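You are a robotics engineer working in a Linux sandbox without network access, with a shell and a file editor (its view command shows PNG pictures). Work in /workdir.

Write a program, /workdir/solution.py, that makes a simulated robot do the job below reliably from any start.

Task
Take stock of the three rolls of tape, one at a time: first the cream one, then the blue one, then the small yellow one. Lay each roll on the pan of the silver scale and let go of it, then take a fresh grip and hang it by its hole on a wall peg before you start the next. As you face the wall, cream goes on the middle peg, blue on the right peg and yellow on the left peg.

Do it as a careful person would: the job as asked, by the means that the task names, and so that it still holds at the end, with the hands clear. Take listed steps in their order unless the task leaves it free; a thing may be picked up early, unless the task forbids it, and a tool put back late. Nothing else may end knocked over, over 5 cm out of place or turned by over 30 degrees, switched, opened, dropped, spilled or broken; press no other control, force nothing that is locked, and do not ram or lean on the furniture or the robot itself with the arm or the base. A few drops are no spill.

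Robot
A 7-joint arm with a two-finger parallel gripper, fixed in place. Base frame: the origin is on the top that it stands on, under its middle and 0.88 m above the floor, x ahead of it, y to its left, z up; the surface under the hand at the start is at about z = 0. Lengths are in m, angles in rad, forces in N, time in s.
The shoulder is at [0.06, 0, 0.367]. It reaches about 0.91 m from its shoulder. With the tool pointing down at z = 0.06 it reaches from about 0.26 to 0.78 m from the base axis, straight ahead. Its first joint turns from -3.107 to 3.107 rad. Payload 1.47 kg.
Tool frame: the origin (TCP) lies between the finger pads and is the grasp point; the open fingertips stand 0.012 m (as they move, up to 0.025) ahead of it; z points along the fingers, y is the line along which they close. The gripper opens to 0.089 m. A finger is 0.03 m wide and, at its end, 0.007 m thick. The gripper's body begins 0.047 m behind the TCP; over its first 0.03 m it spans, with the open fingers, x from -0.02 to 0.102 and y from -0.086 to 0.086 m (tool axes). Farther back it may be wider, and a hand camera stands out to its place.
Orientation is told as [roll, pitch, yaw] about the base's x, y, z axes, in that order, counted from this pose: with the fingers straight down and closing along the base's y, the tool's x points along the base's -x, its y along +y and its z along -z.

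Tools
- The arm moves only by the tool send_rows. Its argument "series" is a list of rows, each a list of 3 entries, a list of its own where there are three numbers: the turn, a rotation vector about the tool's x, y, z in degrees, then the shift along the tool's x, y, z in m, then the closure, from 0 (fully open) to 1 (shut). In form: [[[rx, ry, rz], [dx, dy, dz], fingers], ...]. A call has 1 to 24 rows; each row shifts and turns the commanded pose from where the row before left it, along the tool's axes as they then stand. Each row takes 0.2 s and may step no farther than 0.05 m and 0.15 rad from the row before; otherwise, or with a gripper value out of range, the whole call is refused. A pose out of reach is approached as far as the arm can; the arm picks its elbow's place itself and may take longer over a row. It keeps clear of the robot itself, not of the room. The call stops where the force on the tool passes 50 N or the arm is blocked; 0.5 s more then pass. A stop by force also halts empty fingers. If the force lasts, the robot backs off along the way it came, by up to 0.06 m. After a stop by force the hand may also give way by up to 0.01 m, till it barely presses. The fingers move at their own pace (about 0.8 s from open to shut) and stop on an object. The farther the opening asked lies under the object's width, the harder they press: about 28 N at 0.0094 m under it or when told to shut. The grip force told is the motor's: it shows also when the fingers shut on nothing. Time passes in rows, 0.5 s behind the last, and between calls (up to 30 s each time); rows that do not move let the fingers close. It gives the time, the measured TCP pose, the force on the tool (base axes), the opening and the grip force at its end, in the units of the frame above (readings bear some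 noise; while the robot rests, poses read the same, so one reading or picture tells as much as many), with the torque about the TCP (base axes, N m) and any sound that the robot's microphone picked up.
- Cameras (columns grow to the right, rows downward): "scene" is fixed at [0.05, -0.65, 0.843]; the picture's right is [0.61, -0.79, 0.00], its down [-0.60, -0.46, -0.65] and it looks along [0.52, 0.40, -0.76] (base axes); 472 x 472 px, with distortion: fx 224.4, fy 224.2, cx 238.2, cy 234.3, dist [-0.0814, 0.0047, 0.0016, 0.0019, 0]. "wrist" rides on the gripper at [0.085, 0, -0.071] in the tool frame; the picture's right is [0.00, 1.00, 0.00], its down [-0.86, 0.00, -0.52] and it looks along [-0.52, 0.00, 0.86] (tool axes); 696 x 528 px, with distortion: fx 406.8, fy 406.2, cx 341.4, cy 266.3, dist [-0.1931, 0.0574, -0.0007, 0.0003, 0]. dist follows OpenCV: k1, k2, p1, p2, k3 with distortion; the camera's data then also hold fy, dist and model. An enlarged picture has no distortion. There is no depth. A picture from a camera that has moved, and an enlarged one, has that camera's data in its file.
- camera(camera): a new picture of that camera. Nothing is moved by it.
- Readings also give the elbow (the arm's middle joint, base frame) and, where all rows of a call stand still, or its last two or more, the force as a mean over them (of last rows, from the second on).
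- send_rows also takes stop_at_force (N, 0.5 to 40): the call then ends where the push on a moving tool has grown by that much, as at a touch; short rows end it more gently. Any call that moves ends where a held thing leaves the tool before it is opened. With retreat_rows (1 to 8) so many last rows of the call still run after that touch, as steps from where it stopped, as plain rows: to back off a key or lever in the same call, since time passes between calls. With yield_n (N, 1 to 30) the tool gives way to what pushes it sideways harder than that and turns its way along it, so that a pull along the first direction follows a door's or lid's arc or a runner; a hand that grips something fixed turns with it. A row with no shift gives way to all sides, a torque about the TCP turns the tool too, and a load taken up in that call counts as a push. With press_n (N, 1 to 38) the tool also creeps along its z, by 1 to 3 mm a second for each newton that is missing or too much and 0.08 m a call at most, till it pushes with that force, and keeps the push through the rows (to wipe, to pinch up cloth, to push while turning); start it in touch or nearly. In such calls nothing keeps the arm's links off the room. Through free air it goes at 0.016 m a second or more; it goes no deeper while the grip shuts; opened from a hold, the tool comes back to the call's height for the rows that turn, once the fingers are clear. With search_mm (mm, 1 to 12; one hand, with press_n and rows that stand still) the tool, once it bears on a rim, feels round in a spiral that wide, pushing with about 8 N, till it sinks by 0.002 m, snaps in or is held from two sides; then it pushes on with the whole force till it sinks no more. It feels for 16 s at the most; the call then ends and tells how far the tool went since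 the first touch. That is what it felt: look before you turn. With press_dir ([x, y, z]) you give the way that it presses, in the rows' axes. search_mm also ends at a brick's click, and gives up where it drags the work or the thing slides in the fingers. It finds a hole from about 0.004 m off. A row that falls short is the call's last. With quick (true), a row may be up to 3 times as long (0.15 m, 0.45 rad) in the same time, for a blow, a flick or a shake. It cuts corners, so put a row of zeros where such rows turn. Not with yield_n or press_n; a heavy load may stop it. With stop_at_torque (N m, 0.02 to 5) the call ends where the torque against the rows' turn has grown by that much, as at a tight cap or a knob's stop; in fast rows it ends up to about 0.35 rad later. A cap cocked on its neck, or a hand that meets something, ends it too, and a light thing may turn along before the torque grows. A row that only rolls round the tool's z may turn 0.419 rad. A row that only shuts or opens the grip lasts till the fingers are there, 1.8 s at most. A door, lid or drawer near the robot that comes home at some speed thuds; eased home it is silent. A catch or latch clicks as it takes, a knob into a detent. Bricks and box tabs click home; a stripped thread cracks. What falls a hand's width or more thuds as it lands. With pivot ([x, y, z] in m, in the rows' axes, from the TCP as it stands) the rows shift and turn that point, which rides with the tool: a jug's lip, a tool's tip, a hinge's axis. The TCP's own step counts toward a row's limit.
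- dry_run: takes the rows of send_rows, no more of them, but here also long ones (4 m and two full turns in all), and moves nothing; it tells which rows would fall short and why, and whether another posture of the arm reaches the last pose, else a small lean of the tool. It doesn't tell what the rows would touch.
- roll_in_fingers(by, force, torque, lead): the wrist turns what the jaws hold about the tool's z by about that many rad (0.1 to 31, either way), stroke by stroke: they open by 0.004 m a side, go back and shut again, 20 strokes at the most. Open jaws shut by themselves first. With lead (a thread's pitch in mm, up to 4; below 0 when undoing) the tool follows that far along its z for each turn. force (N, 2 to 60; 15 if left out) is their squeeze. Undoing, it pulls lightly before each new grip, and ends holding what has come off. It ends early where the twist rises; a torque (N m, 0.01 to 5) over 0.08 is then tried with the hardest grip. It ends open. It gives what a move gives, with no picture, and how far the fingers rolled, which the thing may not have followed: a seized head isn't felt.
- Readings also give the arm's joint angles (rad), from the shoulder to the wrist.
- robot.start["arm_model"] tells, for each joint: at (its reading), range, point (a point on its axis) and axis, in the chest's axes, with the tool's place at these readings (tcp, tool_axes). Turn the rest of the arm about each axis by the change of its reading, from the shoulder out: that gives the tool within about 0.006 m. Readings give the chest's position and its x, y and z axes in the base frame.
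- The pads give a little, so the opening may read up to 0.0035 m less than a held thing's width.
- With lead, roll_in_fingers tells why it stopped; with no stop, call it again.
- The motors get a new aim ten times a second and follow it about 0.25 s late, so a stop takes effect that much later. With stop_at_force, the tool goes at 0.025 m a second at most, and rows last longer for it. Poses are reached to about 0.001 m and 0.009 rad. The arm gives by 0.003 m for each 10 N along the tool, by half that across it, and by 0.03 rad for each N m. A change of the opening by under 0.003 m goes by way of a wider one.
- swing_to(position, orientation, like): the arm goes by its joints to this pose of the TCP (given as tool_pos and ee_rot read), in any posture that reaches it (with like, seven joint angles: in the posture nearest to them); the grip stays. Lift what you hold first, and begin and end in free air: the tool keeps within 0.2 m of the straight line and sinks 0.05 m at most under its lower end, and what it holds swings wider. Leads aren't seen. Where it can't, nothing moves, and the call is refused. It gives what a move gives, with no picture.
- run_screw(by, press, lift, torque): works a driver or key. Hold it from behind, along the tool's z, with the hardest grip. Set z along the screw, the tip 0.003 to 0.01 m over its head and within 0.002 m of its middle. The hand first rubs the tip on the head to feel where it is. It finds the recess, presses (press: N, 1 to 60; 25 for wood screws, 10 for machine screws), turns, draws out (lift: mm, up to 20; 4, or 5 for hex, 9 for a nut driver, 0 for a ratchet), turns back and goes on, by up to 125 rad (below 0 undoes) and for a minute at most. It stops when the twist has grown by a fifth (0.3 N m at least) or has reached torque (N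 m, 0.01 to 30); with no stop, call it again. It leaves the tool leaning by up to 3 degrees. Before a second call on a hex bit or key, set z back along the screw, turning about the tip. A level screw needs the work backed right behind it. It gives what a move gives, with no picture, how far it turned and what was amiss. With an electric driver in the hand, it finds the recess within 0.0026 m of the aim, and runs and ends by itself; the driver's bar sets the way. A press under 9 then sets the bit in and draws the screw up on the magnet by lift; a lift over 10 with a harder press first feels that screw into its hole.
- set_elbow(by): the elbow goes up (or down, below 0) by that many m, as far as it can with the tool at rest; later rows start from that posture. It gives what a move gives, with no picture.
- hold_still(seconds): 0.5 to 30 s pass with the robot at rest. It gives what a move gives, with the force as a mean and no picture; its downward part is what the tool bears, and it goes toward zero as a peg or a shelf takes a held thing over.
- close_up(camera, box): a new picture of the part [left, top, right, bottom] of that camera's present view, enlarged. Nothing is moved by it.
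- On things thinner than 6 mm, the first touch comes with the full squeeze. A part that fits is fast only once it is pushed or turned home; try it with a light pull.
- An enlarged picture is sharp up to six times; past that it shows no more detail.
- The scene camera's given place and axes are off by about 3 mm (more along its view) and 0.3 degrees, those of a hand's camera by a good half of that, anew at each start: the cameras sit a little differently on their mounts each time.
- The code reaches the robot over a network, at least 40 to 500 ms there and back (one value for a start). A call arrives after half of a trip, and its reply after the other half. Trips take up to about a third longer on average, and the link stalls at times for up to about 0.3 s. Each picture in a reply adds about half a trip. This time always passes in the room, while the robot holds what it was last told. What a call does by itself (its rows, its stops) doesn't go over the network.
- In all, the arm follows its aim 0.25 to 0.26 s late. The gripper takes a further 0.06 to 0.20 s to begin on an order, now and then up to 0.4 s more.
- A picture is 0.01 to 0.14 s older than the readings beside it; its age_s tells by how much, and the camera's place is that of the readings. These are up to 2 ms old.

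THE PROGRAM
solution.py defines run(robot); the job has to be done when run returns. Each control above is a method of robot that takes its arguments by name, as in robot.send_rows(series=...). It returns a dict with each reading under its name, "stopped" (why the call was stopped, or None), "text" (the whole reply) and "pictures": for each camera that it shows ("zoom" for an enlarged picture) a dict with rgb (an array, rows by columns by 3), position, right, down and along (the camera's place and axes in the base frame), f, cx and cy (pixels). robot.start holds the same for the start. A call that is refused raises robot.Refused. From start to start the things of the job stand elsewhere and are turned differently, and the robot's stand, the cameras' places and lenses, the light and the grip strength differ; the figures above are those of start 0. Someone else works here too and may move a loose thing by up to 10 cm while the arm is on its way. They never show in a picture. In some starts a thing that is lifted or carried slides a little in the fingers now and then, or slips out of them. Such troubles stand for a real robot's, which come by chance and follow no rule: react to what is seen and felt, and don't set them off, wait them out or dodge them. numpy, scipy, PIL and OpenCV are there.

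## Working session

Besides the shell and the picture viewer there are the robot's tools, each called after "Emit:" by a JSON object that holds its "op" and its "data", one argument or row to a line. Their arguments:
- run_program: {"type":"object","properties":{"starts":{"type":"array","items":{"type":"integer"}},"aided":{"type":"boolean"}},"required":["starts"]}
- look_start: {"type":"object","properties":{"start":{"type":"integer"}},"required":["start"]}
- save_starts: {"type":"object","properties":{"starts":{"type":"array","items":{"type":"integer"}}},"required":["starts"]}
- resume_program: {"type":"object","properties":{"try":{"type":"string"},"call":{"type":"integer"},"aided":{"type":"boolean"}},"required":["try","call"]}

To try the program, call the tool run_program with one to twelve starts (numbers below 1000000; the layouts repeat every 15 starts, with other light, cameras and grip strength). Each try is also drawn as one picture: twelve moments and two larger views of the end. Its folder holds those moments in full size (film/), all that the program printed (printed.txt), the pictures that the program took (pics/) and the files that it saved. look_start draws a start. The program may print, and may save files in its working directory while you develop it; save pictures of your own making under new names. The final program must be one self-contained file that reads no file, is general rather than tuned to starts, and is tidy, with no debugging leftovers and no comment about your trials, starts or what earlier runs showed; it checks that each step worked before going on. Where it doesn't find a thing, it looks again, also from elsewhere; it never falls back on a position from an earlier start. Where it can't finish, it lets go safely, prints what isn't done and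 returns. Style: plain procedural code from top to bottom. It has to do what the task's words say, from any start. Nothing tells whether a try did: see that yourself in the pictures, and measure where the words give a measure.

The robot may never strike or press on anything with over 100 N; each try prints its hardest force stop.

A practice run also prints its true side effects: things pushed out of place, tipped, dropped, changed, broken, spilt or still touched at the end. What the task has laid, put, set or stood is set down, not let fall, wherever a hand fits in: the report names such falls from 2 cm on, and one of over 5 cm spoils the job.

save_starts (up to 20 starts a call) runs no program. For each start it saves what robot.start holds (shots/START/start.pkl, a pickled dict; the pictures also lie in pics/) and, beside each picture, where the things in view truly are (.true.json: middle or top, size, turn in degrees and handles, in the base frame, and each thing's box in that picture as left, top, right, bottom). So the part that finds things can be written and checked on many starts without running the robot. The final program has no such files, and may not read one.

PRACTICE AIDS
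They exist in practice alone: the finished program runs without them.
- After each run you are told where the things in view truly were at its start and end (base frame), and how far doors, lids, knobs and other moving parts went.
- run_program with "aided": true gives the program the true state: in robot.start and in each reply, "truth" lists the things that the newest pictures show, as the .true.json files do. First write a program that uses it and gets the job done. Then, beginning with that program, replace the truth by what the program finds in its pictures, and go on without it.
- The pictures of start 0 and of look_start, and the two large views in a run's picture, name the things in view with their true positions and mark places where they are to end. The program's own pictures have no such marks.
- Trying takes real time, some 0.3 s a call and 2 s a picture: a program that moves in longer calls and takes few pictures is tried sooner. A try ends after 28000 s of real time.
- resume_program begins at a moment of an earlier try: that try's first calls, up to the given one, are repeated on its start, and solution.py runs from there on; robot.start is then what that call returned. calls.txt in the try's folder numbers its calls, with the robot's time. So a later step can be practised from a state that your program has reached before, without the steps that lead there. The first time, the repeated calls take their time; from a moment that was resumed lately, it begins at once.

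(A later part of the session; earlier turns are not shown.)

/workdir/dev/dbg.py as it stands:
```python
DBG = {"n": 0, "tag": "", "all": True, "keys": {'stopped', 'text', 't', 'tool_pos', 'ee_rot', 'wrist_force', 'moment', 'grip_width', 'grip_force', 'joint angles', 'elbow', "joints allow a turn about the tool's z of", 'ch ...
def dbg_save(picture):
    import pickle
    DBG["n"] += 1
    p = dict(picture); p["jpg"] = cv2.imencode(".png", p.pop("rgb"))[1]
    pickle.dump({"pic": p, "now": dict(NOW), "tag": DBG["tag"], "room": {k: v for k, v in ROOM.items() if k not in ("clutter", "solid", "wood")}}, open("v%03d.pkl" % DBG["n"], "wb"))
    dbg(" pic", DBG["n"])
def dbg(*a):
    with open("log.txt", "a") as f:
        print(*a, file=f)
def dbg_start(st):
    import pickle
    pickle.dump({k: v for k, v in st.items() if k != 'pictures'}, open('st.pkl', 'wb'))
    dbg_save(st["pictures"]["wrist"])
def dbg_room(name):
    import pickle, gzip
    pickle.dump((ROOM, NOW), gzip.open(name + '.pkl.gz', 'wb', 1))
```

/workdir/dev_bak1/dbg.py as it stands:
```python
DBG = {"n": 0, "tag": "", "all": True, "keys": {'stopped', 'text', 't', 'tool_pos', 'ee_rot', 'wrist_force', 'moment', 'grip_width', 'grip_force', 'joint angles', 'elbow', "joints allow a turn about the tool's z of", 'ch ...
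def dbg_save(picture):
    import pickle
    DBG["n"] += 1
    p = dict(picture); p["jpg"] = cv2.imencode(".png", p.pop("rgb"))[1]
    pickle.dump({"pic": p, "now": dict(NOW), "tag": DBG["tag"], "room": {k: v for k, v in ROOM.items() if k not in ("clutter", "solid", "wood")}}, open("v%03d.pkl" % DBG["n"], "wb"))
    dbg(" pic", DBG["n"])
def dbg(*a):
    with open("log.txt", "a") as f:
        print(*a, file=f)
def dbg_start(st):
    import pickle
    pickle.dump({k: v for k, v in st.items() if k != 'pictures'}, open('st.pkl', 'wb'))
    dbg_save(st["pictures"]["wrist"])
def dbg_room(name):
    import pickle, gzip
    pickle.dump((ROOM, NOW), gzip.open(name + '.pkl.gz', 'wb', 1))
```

```bash
cd /workdir; ls; ls dev; wc -l dev/p*.py dev/dbg.py solution.py; ls runs
```

```text
__pycache__
dev
dev_bak1
pics
runs
shots
solution.py
start0
build.sh
dbg.py
env.py
ex1.py
ex2.py
kin0.py
log.txt
p0_head.py
p1_core.py
p2_pic.py
p3_see.py
p4_task.py
t1.py
t10.py
t11.py
t12.py
t13.py
t14.py
t2.py
t3.py
t4.py
t5.py
t6.py
t7.py
t8.py
t9.py
u.py
v1.py
v2.py
    58 dev/p0_head.py
   353 dev/p1_core.py
   163 dev/p2_pic.py
   353 dev/p3_see.py
   478 dev/p4_task.py
    17 dev/dbg.py
  1422 solution.py
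  2844 total
002_start1
003_start2
004_start2
007_start0
007_start13
007_start25
007_start49
007_start5
007_start8
008_start2
009_start0
009_start1
009_start10
009_start11
009_start12
009_start3
009_start4
009_start5
009_start6
009_start7
009_start8
009_start9
010_start3
```

```bash
cd /workdir/dev; cat p0_head.py dbg.py p1_core.py
```

```text
"""Weigh three rolls of tape, one at a time, and hang each on its wall peg."""
import itertools
import warnings

import cv2
import numpy as np
from scipy import ndimage
from scipy.spatial.transform import Rotation

UP = np.array([0.0, 0.0, 1.0])
TOOL_DOWN = np.diag([-1.0, 1.0, -1.0])

# The rolls in the order of the job: radii of the tape, its core and the hole; pegs count from the left.
ROLLS = {
    "cream": {"outer": 0.056, "core": 0.041, "hole": 0.038, "thick": 0.025, "peg": 1},
    "blue": {"outer": 0.056, "core": 0.041, "hole": 0.038, "thick": 0.025, "peg": 2},
    "yellow": {"outer": 0.031, "core": 0.0205, "hole": 0.0175, "thick": 0.019, "peg": 0},
}
SCALE_HALF = np.array([0.108, 0.084])
SCALE_TOP = 0.018
PAN_OFFSET = 0.018
PAN_HALF = 0.070
# A peg's centre line as (out from the rail, up): a rod with a raised tip.
PEG_LINE = np.array([[0.0, 0.0], [0.090, 0.0], [0.106, 0.016]])
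PEG_RADIUS = 0.003
RAIL_DEPTH = 0.010
BIN_HEIGHT = 0.10
CLUTTER_HEIGHT = 0.30

# The robot's own stand and camera mast, and the hand camera in the tool frame.
PLATE_MIDDLE = np.array([0.005, 0.043, 0.085])
PLATE_HALF = np.array([0.140, 0.178, 0.016])
MAST = np.array([-0.10, 0.165])
CAMERA_PLACE = np.array([0.085, 0.0, -0.071])
CAMERA_AXES = np.array([[0.0, 1.0, 0.0], [-0.856, 0.0, -0.517], [-0.517, 0.0, 0.856]])
WIDE_OPEN = 0.089
HOVER = 0.07
LEAST_ROOM = 0.004
LEAN_BACK = 0.75    # the shoulder's limit that keeps the elbow off the mast

# How well a roll's outline has to match a picture (0 to 1).
POOR_FIT, FAIR_FIT, GOOD_FIT = 0.28, 0.36, 0.50

# Balls that wrap the arm when all joints read zero: link (-1 is the foot), x, y, z, radius.
ARM_BALLS = np.array([
    [-1, 0.060, 0.000, 0.140, 0.062], [-1, 0.060, 0.000, 0.210, 0.058], [0, 0.060, 0.000, 0.285, 0.058],
    [0, 0.060, -0.015, 0.367, 0.062], [1, 0.060, 0.065, 0.367, 0.060], [1, 0.060, 0.050, 0.450, 0.062],
    [1, 0.060, 0.000, 0.530, 0.055], [2, 0.080, 0.000, 0.600, 0.055], [2, 0.113, 0.010, 0.660, 0.058],
    [3, 0.113, -0.060, 0.660, 0.055], [3, 0.060, -0.050, 0.715, 0.062], [3, 0.035, 0.000, 0.790, 0.050],
    [4, 0.035, 0.000, 0.860, 0.048], [4, 0.035, -0.045, 0.930, 0.045], [4, 0.035, -0.060, 1.000, 0.045],
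    [5, 0.035, 0.010, 1.002, 0.045], [5, -0.041, 0.000, 1.002, 0.048], [5, -0.025, 0.000, 1.050, 0.052],
])

ARM = {}     # the arm's kinematic chain
NOW = {}     # the latest readings, and what the hand holds
ROOM = {}    # all that has been seen of the room
RANDOM = np.random.default_rng(0)

DBG = {"n": 0, "tag": "", "all": True, "keys": {'stopped', 'text', 't', 'tool_pos', 'ee_rot', 'wrist_force', 'moment', 'grip_width', 'grip_force', 'joint angles', 'elbow', "joints allow a turn about the tool's z of", 'chest position', 'chest axes', 'pictures', 'truth', 'arm_model'}}
def dbg_save(picture):
    import pickle
    DBG["n"] += 1
    p = dict(picture); p["jpg"] = cv2.imencode(".png", p.pop("rgb"))[1]
    pickle.dump({"pic": p, "now": dict(NOW), "tag": DBG["tag"], "room": {k: v for k, v in ROOM.items() if k not in ("clutter", "solid", "wood")}}, open("v%03d.pkl" % DBG["n"], "wb"))
    dbg(" pic", DBG["n"])
def dbg(*a):
    with open("log.txt", "a") as f:
        print(*a, file=f)
def dbg_start(st):
    import pickle
    pickle.dump({k: v for k, v in st.items() if k != 'pictures'}, open('st.pkl', 'wb'))
    dbg_save(st["pictures"]["wrist"])
def dbg_room(name):
    import pickle, gzip
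    pickle.dump((ROOM, NOW), gzip.open(name + '.pkl.gz', 'wb', 1))

# ---------------------------------------------------------------- geometry

def unit(v):
    v = np.asarray(v, float)
    return v / np.linalg.norm(v, axis=-1, keepdims=True)


def turn(axis, angle):
    return Rotation.from_rotvec(unit(axis) * angle).as_matrix()


def level(angle):
    return np.array([np.cos(angle), np.sin(angle), 0.0])


def frame_along(z):
    """Axes (as columns) whose third one is z."""
    z = unit(z)
    x = unit(np.cross(z, UP if abs(z[2]) < 0.9 else level(0.0)))
    return np.column_stack([x, np.cross(z, x), z])


def box_distance(offsets, half):
    d = np.abs(offsets) - half
    return np.linalg.norm(np.maximum(d, 0), axis=-1) + np.minimum(d.max(-1), 0)


def segment_distance(points, a, b):
    along = np.clip((points - a) @ (b - a) / ((b - a) @ (b - a)), 0, 1)
    return np.linalg.norm(points - a - along[..., None] * (b - a), axis=-1)


def roll_distance(points, name, centre, axis):
    size = ROLLS[name]
    along = (points - centre) @ axis
    radial = np.sqrt(np.maximum(((points - centre) ** 2).sum(-1) - along ** 2, 0))
    offsets = np.stack([radial - (size["outer"] + size["hole"]) / 2, along], -1)
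    return box_distance(offsets, np.array([size["outer"] - size["hole"], size["thick"]]) / 2)


def circle(centre, axis, radius, count):
    angles = np.arange(count) * 2 * np.pi / count
    return centre + radius * np.column_stack([np.cos(angles), np.sin(angles)]) @ frame_along(axis)[:, :2].T


def at_wall(right, out, height):
    """The point so far to the right (facing the wall), out from the wall and above the bench."""
    return right * ROOM["right"] + (out + ROOM["wall"]) * ROOM["out"] + height * UP


def peg_points(foot):
    return foot + PEG_LINE @ np.array([ROOM["out"], UP])


# ---------------------------------------------------------------- the arm's kinematics

def load_arm(start):
    model = start["arm_model"]
    chest, origin = np.array(start["chest axes"]).T, np.array(start["chest position"])
    axes = unit(np.array(model["axis"]) @ chest.T)
    cross = np.array([np.cross(np.eye(3), axis) for axis in axes])
    ARM.update(at=np.array(model["at"]), limits=np.array(model["range"]).T, axes=axes, cross=cross,
               points=np.array(model["point"]) @ chest.T + origin, tcp=chest @ model["tcp"] + origin,
               tool=chest @ np.array(model["tool_axes"]).T)
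    ARM["limits"][0, 1] = -LEAN_BACK
    turns, shifts = link_poses(np.zeros(7))
    links = ARM_BALLS[:, 0].astype(int)
    ARM["balls"] = np.einsum("kji,kj->ki", turns[0, links], ARM_BALLS[:, 1:4] - shifts[0, links])


def link_poses(joints):
    """Turn and shift of the seven links, and last of the foot, for each row of joint angles."""
    change = np.atleast_2d(joints) - ARM["at"]
    turns, shifts = np.tile(np.eye(3), (len(change), 8, 1, 1)), np.zeros((len(change), 8, 3))
    for i, (cross, point) in enumerate(zip(ARM["cross"], ARM["points"])):
        angle = change[:, i, None, None]
        turns[:, i] = turns[:, i - 1] @ (np.eye(3) + np.sin(angle) * cross + (1 - np.cos(angle)) * (cross @ cross))
        shifts[:, i] = (turns[:, i - 1] - turns[:, i]) @ point + shifts[:, i - 1]
    return turns, shifts


def tool_poses(joints):
    turns, shifts = link_poses(joints)
    return turns[:, 6] @ ARM["tcp"] + shifts[:, 6], turns[:, 6] @ ARM["tool"]


def solve_joints(places, axes, seeds, rounds=40):
    """Joint angles near the seeds for these tool poses, and which of them were reached."""
    joints = np.array(np.atleast_2d(seeds), float)
    places, axes = np.broadcast_to(places, (len(joints), 3)), np.broadcast_to(axes, (len(joints), 3, 3))
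    todo = np.arange(len(joints))
    for _ in range(rounds):
        turns, shifts = link_poses(joints[todo])
        tcp = turns[:, 6] @ ARM["tcp"] + shifts[:, 6]
        twist = Rotation.from_matrix(axes[todo] @ (turns[:, 6] @ ARM["tool"]).transpose(0, 2, 1)).as_rotvec()
        error = np.hstack([places[todo] - tcp, 0.3 * twist])
        spins = np.einsum("nkij,kj->nki", turns[:, :7], ARM["axes"])
        pivots = np.einsum("nkij,kj->nki", turns[:, :7], ARM["points"]) + shifts[:, :7]
        rates = np.concatenate([np.cross(spins, tcp[:, None] - pivots), 0.3 * spins], 2)
        step = (rates @ np.linalg.solve(rates.transpose(0, 2, 1) @ rates + 4e-4 * np.eye(6), error[..., None]))[..., 0]
        step /= np.maximum(1, np.abs(step).max(1, keepdims=True) / 0.4)
        joints[todo] = np.clip(joints[todo] + step, ARM["limits"][0] + 0.08, ARM["limits"][1] - 0.08)
        todo = todo[np.linalg.norm(error, axis=1) > 2e-4]
        if not len(todo):
            break
    return joints, ~np.isin(np.arange(len(joints)), todo)


def elbow_up_seeds(places, axes):
    """Rough, slightly scattered elbow-up postures for these tool poses."""
    wrist = places - 0.25 * axes[:, :, 2] - ARM["points"][1]
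    reach = np.clip(np.linalg.norm(wrist, axis=1), 0.18, 0.62)
    bend = np.arccos((reach ** 2 - 0.298 ** 2 - 0.351 ** 2) / (2 * 0.298 * 0.351))
    seeds = RANDOM.normal(0, [0.3, 0.1, 0.5, 0.05, 1.0, 0.1, 0], (len(places), 7))
    seeds[:, 0] += np.arctan2(wrist[:, 1], wrist[:, 0])
    seeds[:, 1] += np.arctan2(np.hypot(wrist[:, 0], wrist[:, 1]), wrist[:, 2]) - 0.55 * bend - 0.18
    seeds[:, 3] += bend + 0.4
    seeds[:, 5] += np.pi - np.arccos(np.clip(-axes[:, 2, 2], -1, 1)) - seeds[:, 1] - seeds[:, 3]
    rest = tool_poses(seeds)[1].transpose(0, 2, 1) @ axes
    seeds[:, 6] = np.arctan2(rest[:, 1, 0] - rest[:, 0, 1], rest[:, 0, 0] + rest[:, 1, 1])
    return seeds


# ---------------------------------------------------------------- clearances

def fingertip(opening):
    """How far the fingertips stand ahead of the TCP; they swing on links."""
    return np.sqrt(0.055 ** 2 - (opening / 2 - 0.009) ** 2) - 0.030


def grip_width(name):
    """A small roll is gripped across; a large one by its wall, with a flat pad bridging the hollow side."""
    size = ROLLS[name]
    if 2 * size["outer"] < WIDE_OPEN - 0.015:
        return 2 * size["outer"]
    return size["outer"] - np.sqrt(size["hole"] ** 2 - 0.015 ** 2)


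def hand_balls(opening, held=None):
    """Balls (x, y, z, radius) in the tool frame: the hand's body, and the pads with what they hold."""
    gap, tip = opening / 2, fingertip(opening)
    body = [(0, 0, -0.165, 0.043), (0, -0.045, -0.165, 0.014), (0.087, 0, -0.076, 0.022), (0.060, 0, -0.105, 0.015)]
    pads = []
    for side in (-1, 1):
        pads += [(x, side * (gap + 0.0035), tip - z, 0.005) for x in (-0.011, 0, 0.011) for z in (0.004, 0.017, 0.030)]
        body += [(x, side * (gap + 0.011), tip - 0.044, 0.011) for x in (-0.008, 0.008)]
        body += [(0, side * (gap + 0.026), tip - 0.061, 0.015), (0, side * (0.041 + 0.72 * gap), tip - 0.081, 0.014),
                 (0, side * 0.034, -0.066, 0.022), (0, side * 0.012, -0.066, 0.022), (0, side * 0.026, -0.095, 0.031),
                 (0, side * 0.020, -0.128, 0.038), (-0.045, side * 0.012, -0.090, 0.018),
                 (-0.045, side * 0.012, -0.115, 0.018)]
    if held:
        name, centre, axis = held
        size = ROLLS[name]
        radius = size["thick"] / 2
        pads += [(*point, radius) for point in circle(centre, axis, size["outer"] - radius + 0.002, 16)]
    return np.array(body), np.array(pads)


def robot_balls(joints, opening, held=None):
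    """Centres of the balls of arm, hand body and pads for each posture; their radii; where the pads begin."""
    turns, shifts = link_poses(joints)
    links = ARM_BALLS[:, 0].astype(int)
    arm = np.einsum("nkij,kj->nki", turns[:, links], ARM["balls"]) + shifts[:, links]
    body, pads = hand_balls(opening, held)
    hand = np.vstack([body, pads])
    tips = (hand[:, :3] @ ARM["tool"].T + ARM["tcp"]) @ turns[:, 6].transpose(0, 2, 1) + shifts[:, 6, None]
    return np.concatenate([arm, tips], 1), np.r_[ARM_BALLS[:, 4], hand[:, 3]], len(ARM_BALLS) + len(body)


def obstacle_distances(points):
    """Distance of the points from each known obstacle, by its name."""
    found = {"bench": points[..., 2], "low things": points[..., 2] - 0.035, "plate": box_distance(points - PLATE_MIDDLE, PLATE_HALF),
             "mast": np.linalg.norm(points[..., :2] - MAST, axis=-1) - 0.04,
             "mast head": np.linalg.norm(points - [*MAST, 1.1], axis=-1) - 0.15}
    if "wall" in ROOM:
        out = points @ ROOM["out"] - ROOM["wall"]
        found["wall"] = out - RAIL_DEPTH
        if "pegs" not in ROOM:
            found["peg room"] = np.maximum(out - 0.12, points[..., 2] - 0.5)
    else:
        found["wall"] = 0.50 - np.linalg.norm(points[..., :2], axis=-1)
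    for i, foot in enumerate(ROOM.get("pegs", [])):
        root, bend, tip = peg_points(foot)
        found["peg", i] = np.minimum(segment_distance(points, root, bend), segment_distance(points, bend, tip)) - PEG_RADIUS
    for name, (centre, axis) in ROOM["rolls"].items():
        found[name] = roll_distance(points, name, centre, axis)
    if "scale" in ROOM:
        middle, axes = ROOM["scale"]
        found["scale"] = box_distance((points - middle) @ axes + SCALE_TOP * UP, np.r_[SCALE_HALF, SCALE_TOP])
    if "clutter" in ROOM:
        corner, cell, grid = ROOM["clutter"]
        cells = np.moveaxis((points - corner) / cell, -1, 0)
        above = np.maximum(cells[2] - grid.shape[2], 0) * cell
        found["clutter"] = np.hypot(ndimage.map_coordinates(grid, cells, order=1, mode="nearest"), above)
    else:
        found["clutter"] = points[..., 2] - CLUTTER_HEIGHT
    return found


def clearance(joints, opening, held=None, touching=()):
    """Least free room round the robot in each posture; pads and load may be close to what they are touching."""
    joints = np.atleast_2d(joints)
    if len(joints) > 1500:
        return np.concatenate([clearance(part, opening, held, touching) for part in np.array_split(joints, 2)])
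    centres, radii, first_pad = robot_balls(joints, opening, held)
    first_hand, first_free = len(ARM_BALLS), 6
    padded = radii + 0.012 * (np.arange(len(radii)) < first_hand)
    least = np.full(len(joints), np.inf)
    for name, distance in obstacle_distances(centres[:, first_free:]).items():
        room = distance - padded[first_free:]
        if name in touching:
            room = room[:, :(first_hand if name in (*ROLLS, "low things") else first_pad) - first_free]
        least = np.minimum(least, room.min(1))
    for near, far in ((slice(0, 8), slice(13, None)), (slice(8, 14), slice(first_hand, None))):
        apart = np.linalg.norm(centres[:, near, None] - centres[:, None, far], axis=-1) - radii[near, None] - radii[far]
        least = np.minimum(least, apart.min((1, 2)) + 0.005)
    return least


# ---------------------------------------------------------------- moving

def note(reply):
    NOW.update(place=np.array(reply["tool_pos"]), joints=np.array(reply["joint angles"]), opening=reply["grip_width"],
               axes=Rotation.from_euler("xyz", reply["ee_rot"]).as_matrix() @ TOOL_DOWN,
               force=np.array(reply["wrist_force"]), stopped=reply["stopped"])
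    dbg("  t", reply["t"], reply["tool_pos"], reply["grip_width"], reply["wrist_force"], reply["stopped"] or "", [k for k in reply if k not in DBG["keys"]] or "") if reply["stopped"] or DBG["all"] or set(reply) - DBG["keys"] else None  # DBG
    return not reply["stopped"]


def postures(places, axes, tries=3):
    """Postures for the tool poses: their joint angles, and the index of the pose that each one reaches."""
    index = np.tile(np.arange(len(places)), tries + 1)
    seeds = elbow_up_seeds(places[index], axes[index])
    seeds[:len(places), :6] = NOW["joints"][:6]
    joints, reached = solve_joints(places[index], axes[index], seeds)
    return joints[reached], index[reached]


def distance_to_go(joints):
    return 0.5 * np.linalg.norm((joints - NOW["joints"]) * [1, 1, 1, 1, 0.6, 0.6, 0.35], axis=1)


def awkwardness(joints):
    """A cost for postures that are twisted, stretched or near a joint's end."""
    slack = np.minimum(joints - ARM["limits"][0], ARM["limits"][1] - joints)
    return (0.35 * joints[:, 2] ** 2 + 0.1 * joints[:, 4] ** 2
            + 4 * np.maximum(0.35 - slack, 0).sum(1) + 2 * np.maximum(0.9 - joints[:, 3], 0))


def ways_clear(starts, ends, needed):
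    """Which straight joint moves keep the room that needed(postures) asks for."""
    starts, ends = np.broadcast_arrays(np.atleast_2d(starts), np.atleast_2d(ends))
    clear = np.ones(len(starts), bool)
    fine = int(np.abs((ends - starts) * [1, 1, 1, 1, 0.6, 0.6, 0.3]).max(initial=0) / 0.025) + 3
    for count in (5, fine):
        if clear.any():
            steps = np.linspace(starts[clear], ends[clear], count, axis=1).reshape(-1, 7)
            fits = clearance(steps, NOW["opening"], NOW["held"]) >= needed(steps)
            clear[clear] = fits.reshape(-1, count).all(1)
    return clear


def plan_way(goal, margin=0.035):
    """Waypoints in joint space from the present posture to the goal, or None."""
    start = NOW["joints"]
    ends = np.array([start, goal])
    end_places, end_room = tool_poses(ends)[0], clearance(ends, NOW["opening"], NOW["held"]) - 0.004

    def needed(joints):
        away = np.linalg.norm(tool_poses(joints)[0][:, None] - end_places, axis=-1)
        return np.minimum(margin, (end_room + 0.25 * np.maximum(away - 0.04, 0)).min(1))

    if ways_clear(start, goal, needed)[0]:
        return [goal]
    for spread in (0.15, 0.3, 0.5, 0.8):
        vias = start + RANDOM.uniform(0.1, 0.9, (250, 1)) * (goal - start) + RANDOM.normal(0, spread, (250, 7))
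        vias = np.clip(vias, ARM["limits"][0] + 0.1, ARM["limits"][1] - 0.1)
        vias = vias[clearance(vias, NOW["opening"], NOW["held"]) > margin]
        vias = vias[np.argsort(np.linalg.norm(vias - start, axis=1) + np.linalg.norm(vias - goal, axis=1))][:60]
        from_start, to_goal = ways_clear(start, vias, needed), ways_clear(vias, goal, needed)
        if (from_start & to_goal).any():
            return [vias[from_start & to_goal][0], goal]
        pairs = np.array([(a, b) for a in vias[from_start][:6] for b in vias[to_goal][:6]]).reshape(-1, 2, 7)
        linked = pairs[ways_clear(pairs[:, 0], pairs[:, 1], needed)]
        if len(linked) and spread > 0.2:
            return [*linked[0], goal]
    return None


def rows_through(places, axes):
    """Rows of send_rows that take the tool through these poses."""
    rows, last_place, last_axes = [], NOW["place"], NOW["axes"]
    for place, stand in zip(places, axes):
        twist = Rotation.from_matrix(last_axes.T @ stand).as_rotvec(degrees=True)
        rows.append([twist.tolist(), ((place - last_place) @ last_axes).tolist(), NOW["closure"]])
        last_place, last_axes = place, stand
    return rows


def swing(robot, joints):
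    """Go to a nearby posture; where the arm finds no swing, lead the tool along the same way in rows."""
    places, axes = tool_poses(np.linspace(NOW["joints"], joints, 21)[1:])
    with warnings.catch_warnings():
        warnings.simplefilter("ignore")
        angles = Rotation.from_matrix(axes[-1] @ TOOL_DOWN).as_euler("xyz")
    try:
        return note(robot.swing_to(position=places[-1].tolist(), orientation=angles.tolist(), like=joints.tolist()))
    except robot.Refused:
        dbg("refused", NOW["joints"].round(2).tolist(), np.round(joints, 2).tolist())  # DBG
        return note(robot.send_rows(series=rows_through(places, axes)))


def load_lost():
    return bool(NOW["held"]) and NOW["opening"] < grip_width(NOW["held"][0]) - 0.008


def travel(robot, goal):
    """Go to a posture on a clear way, in short legs, and plan anew wherever the arm leaves the plan."""
    for _ in range(3):
        way = None if load_lost() else plan_way(goal)
        if way is None:
            dbg("no way") if not load_lost() else None  # DBG
            return False
        legs = []
        for last, corner in zip([NOW["joints"]] + way, way):
            count = int(np.abs((corner - last) * [1, 1, 1, 1, 0.8, 0.8, 0.5]).max() / 0.5) + 1
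            legs += list(np.linspace(last, corner, count + 1)[1:])
        for joints in legs:
            if not swing(robot, joints) or load_lost():
                return False
            dbg("off plan", joints.round(2), NOW["joints"].round(2), "room %.3f" % clearance(NOW["joints"], NOW["opening"], NOW["held"])[0]) if np.abs(NOW["joints"] - joints).max() > 0.25 else None  # DBG
            if joints is not legs[-1] and np.abs(NOW["joints"] - joints).max() > 0.25:
                break
        else:
            return True
    return False


def move_straight(robot, place, axes, step=0.015, guard=None):
    """Move the tool in a straight line; with a guard (N) a touch ends the move. True if it arrived."""
    shift = place - NOW["place"]
    twist = Rotation.from_matrix(NOW["axes"].T @ axes).as_rotvec()
    count = min(24, int(max(np.linalg.norm(shift) / step, np.linalg.norm(twist) / 0.08)) + 1)
    shares = np.arange(1, count + 1)[:, None] / count
    rows = rows_through(NOW["place"] + shares * shift, NOW["axes"] @ Rotation.from_rotvec(shares * twist).as_matrix())
    options = {"stop_at_force": guard} if guard else {}
    return note(robot.send_rows(series=rows, **options)) and np.linalg.norm(NOW["place"] - place) < 0.005


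def set_fingers(robot, opening):
    NOW["closure"] = float(np.clip(1 - opening / WIDE_OPEN, 0, 1))
    note(robot.send_rows(series=[[[0, 0, 0], [0, 0, 0], NOW["closure"]]]))
```

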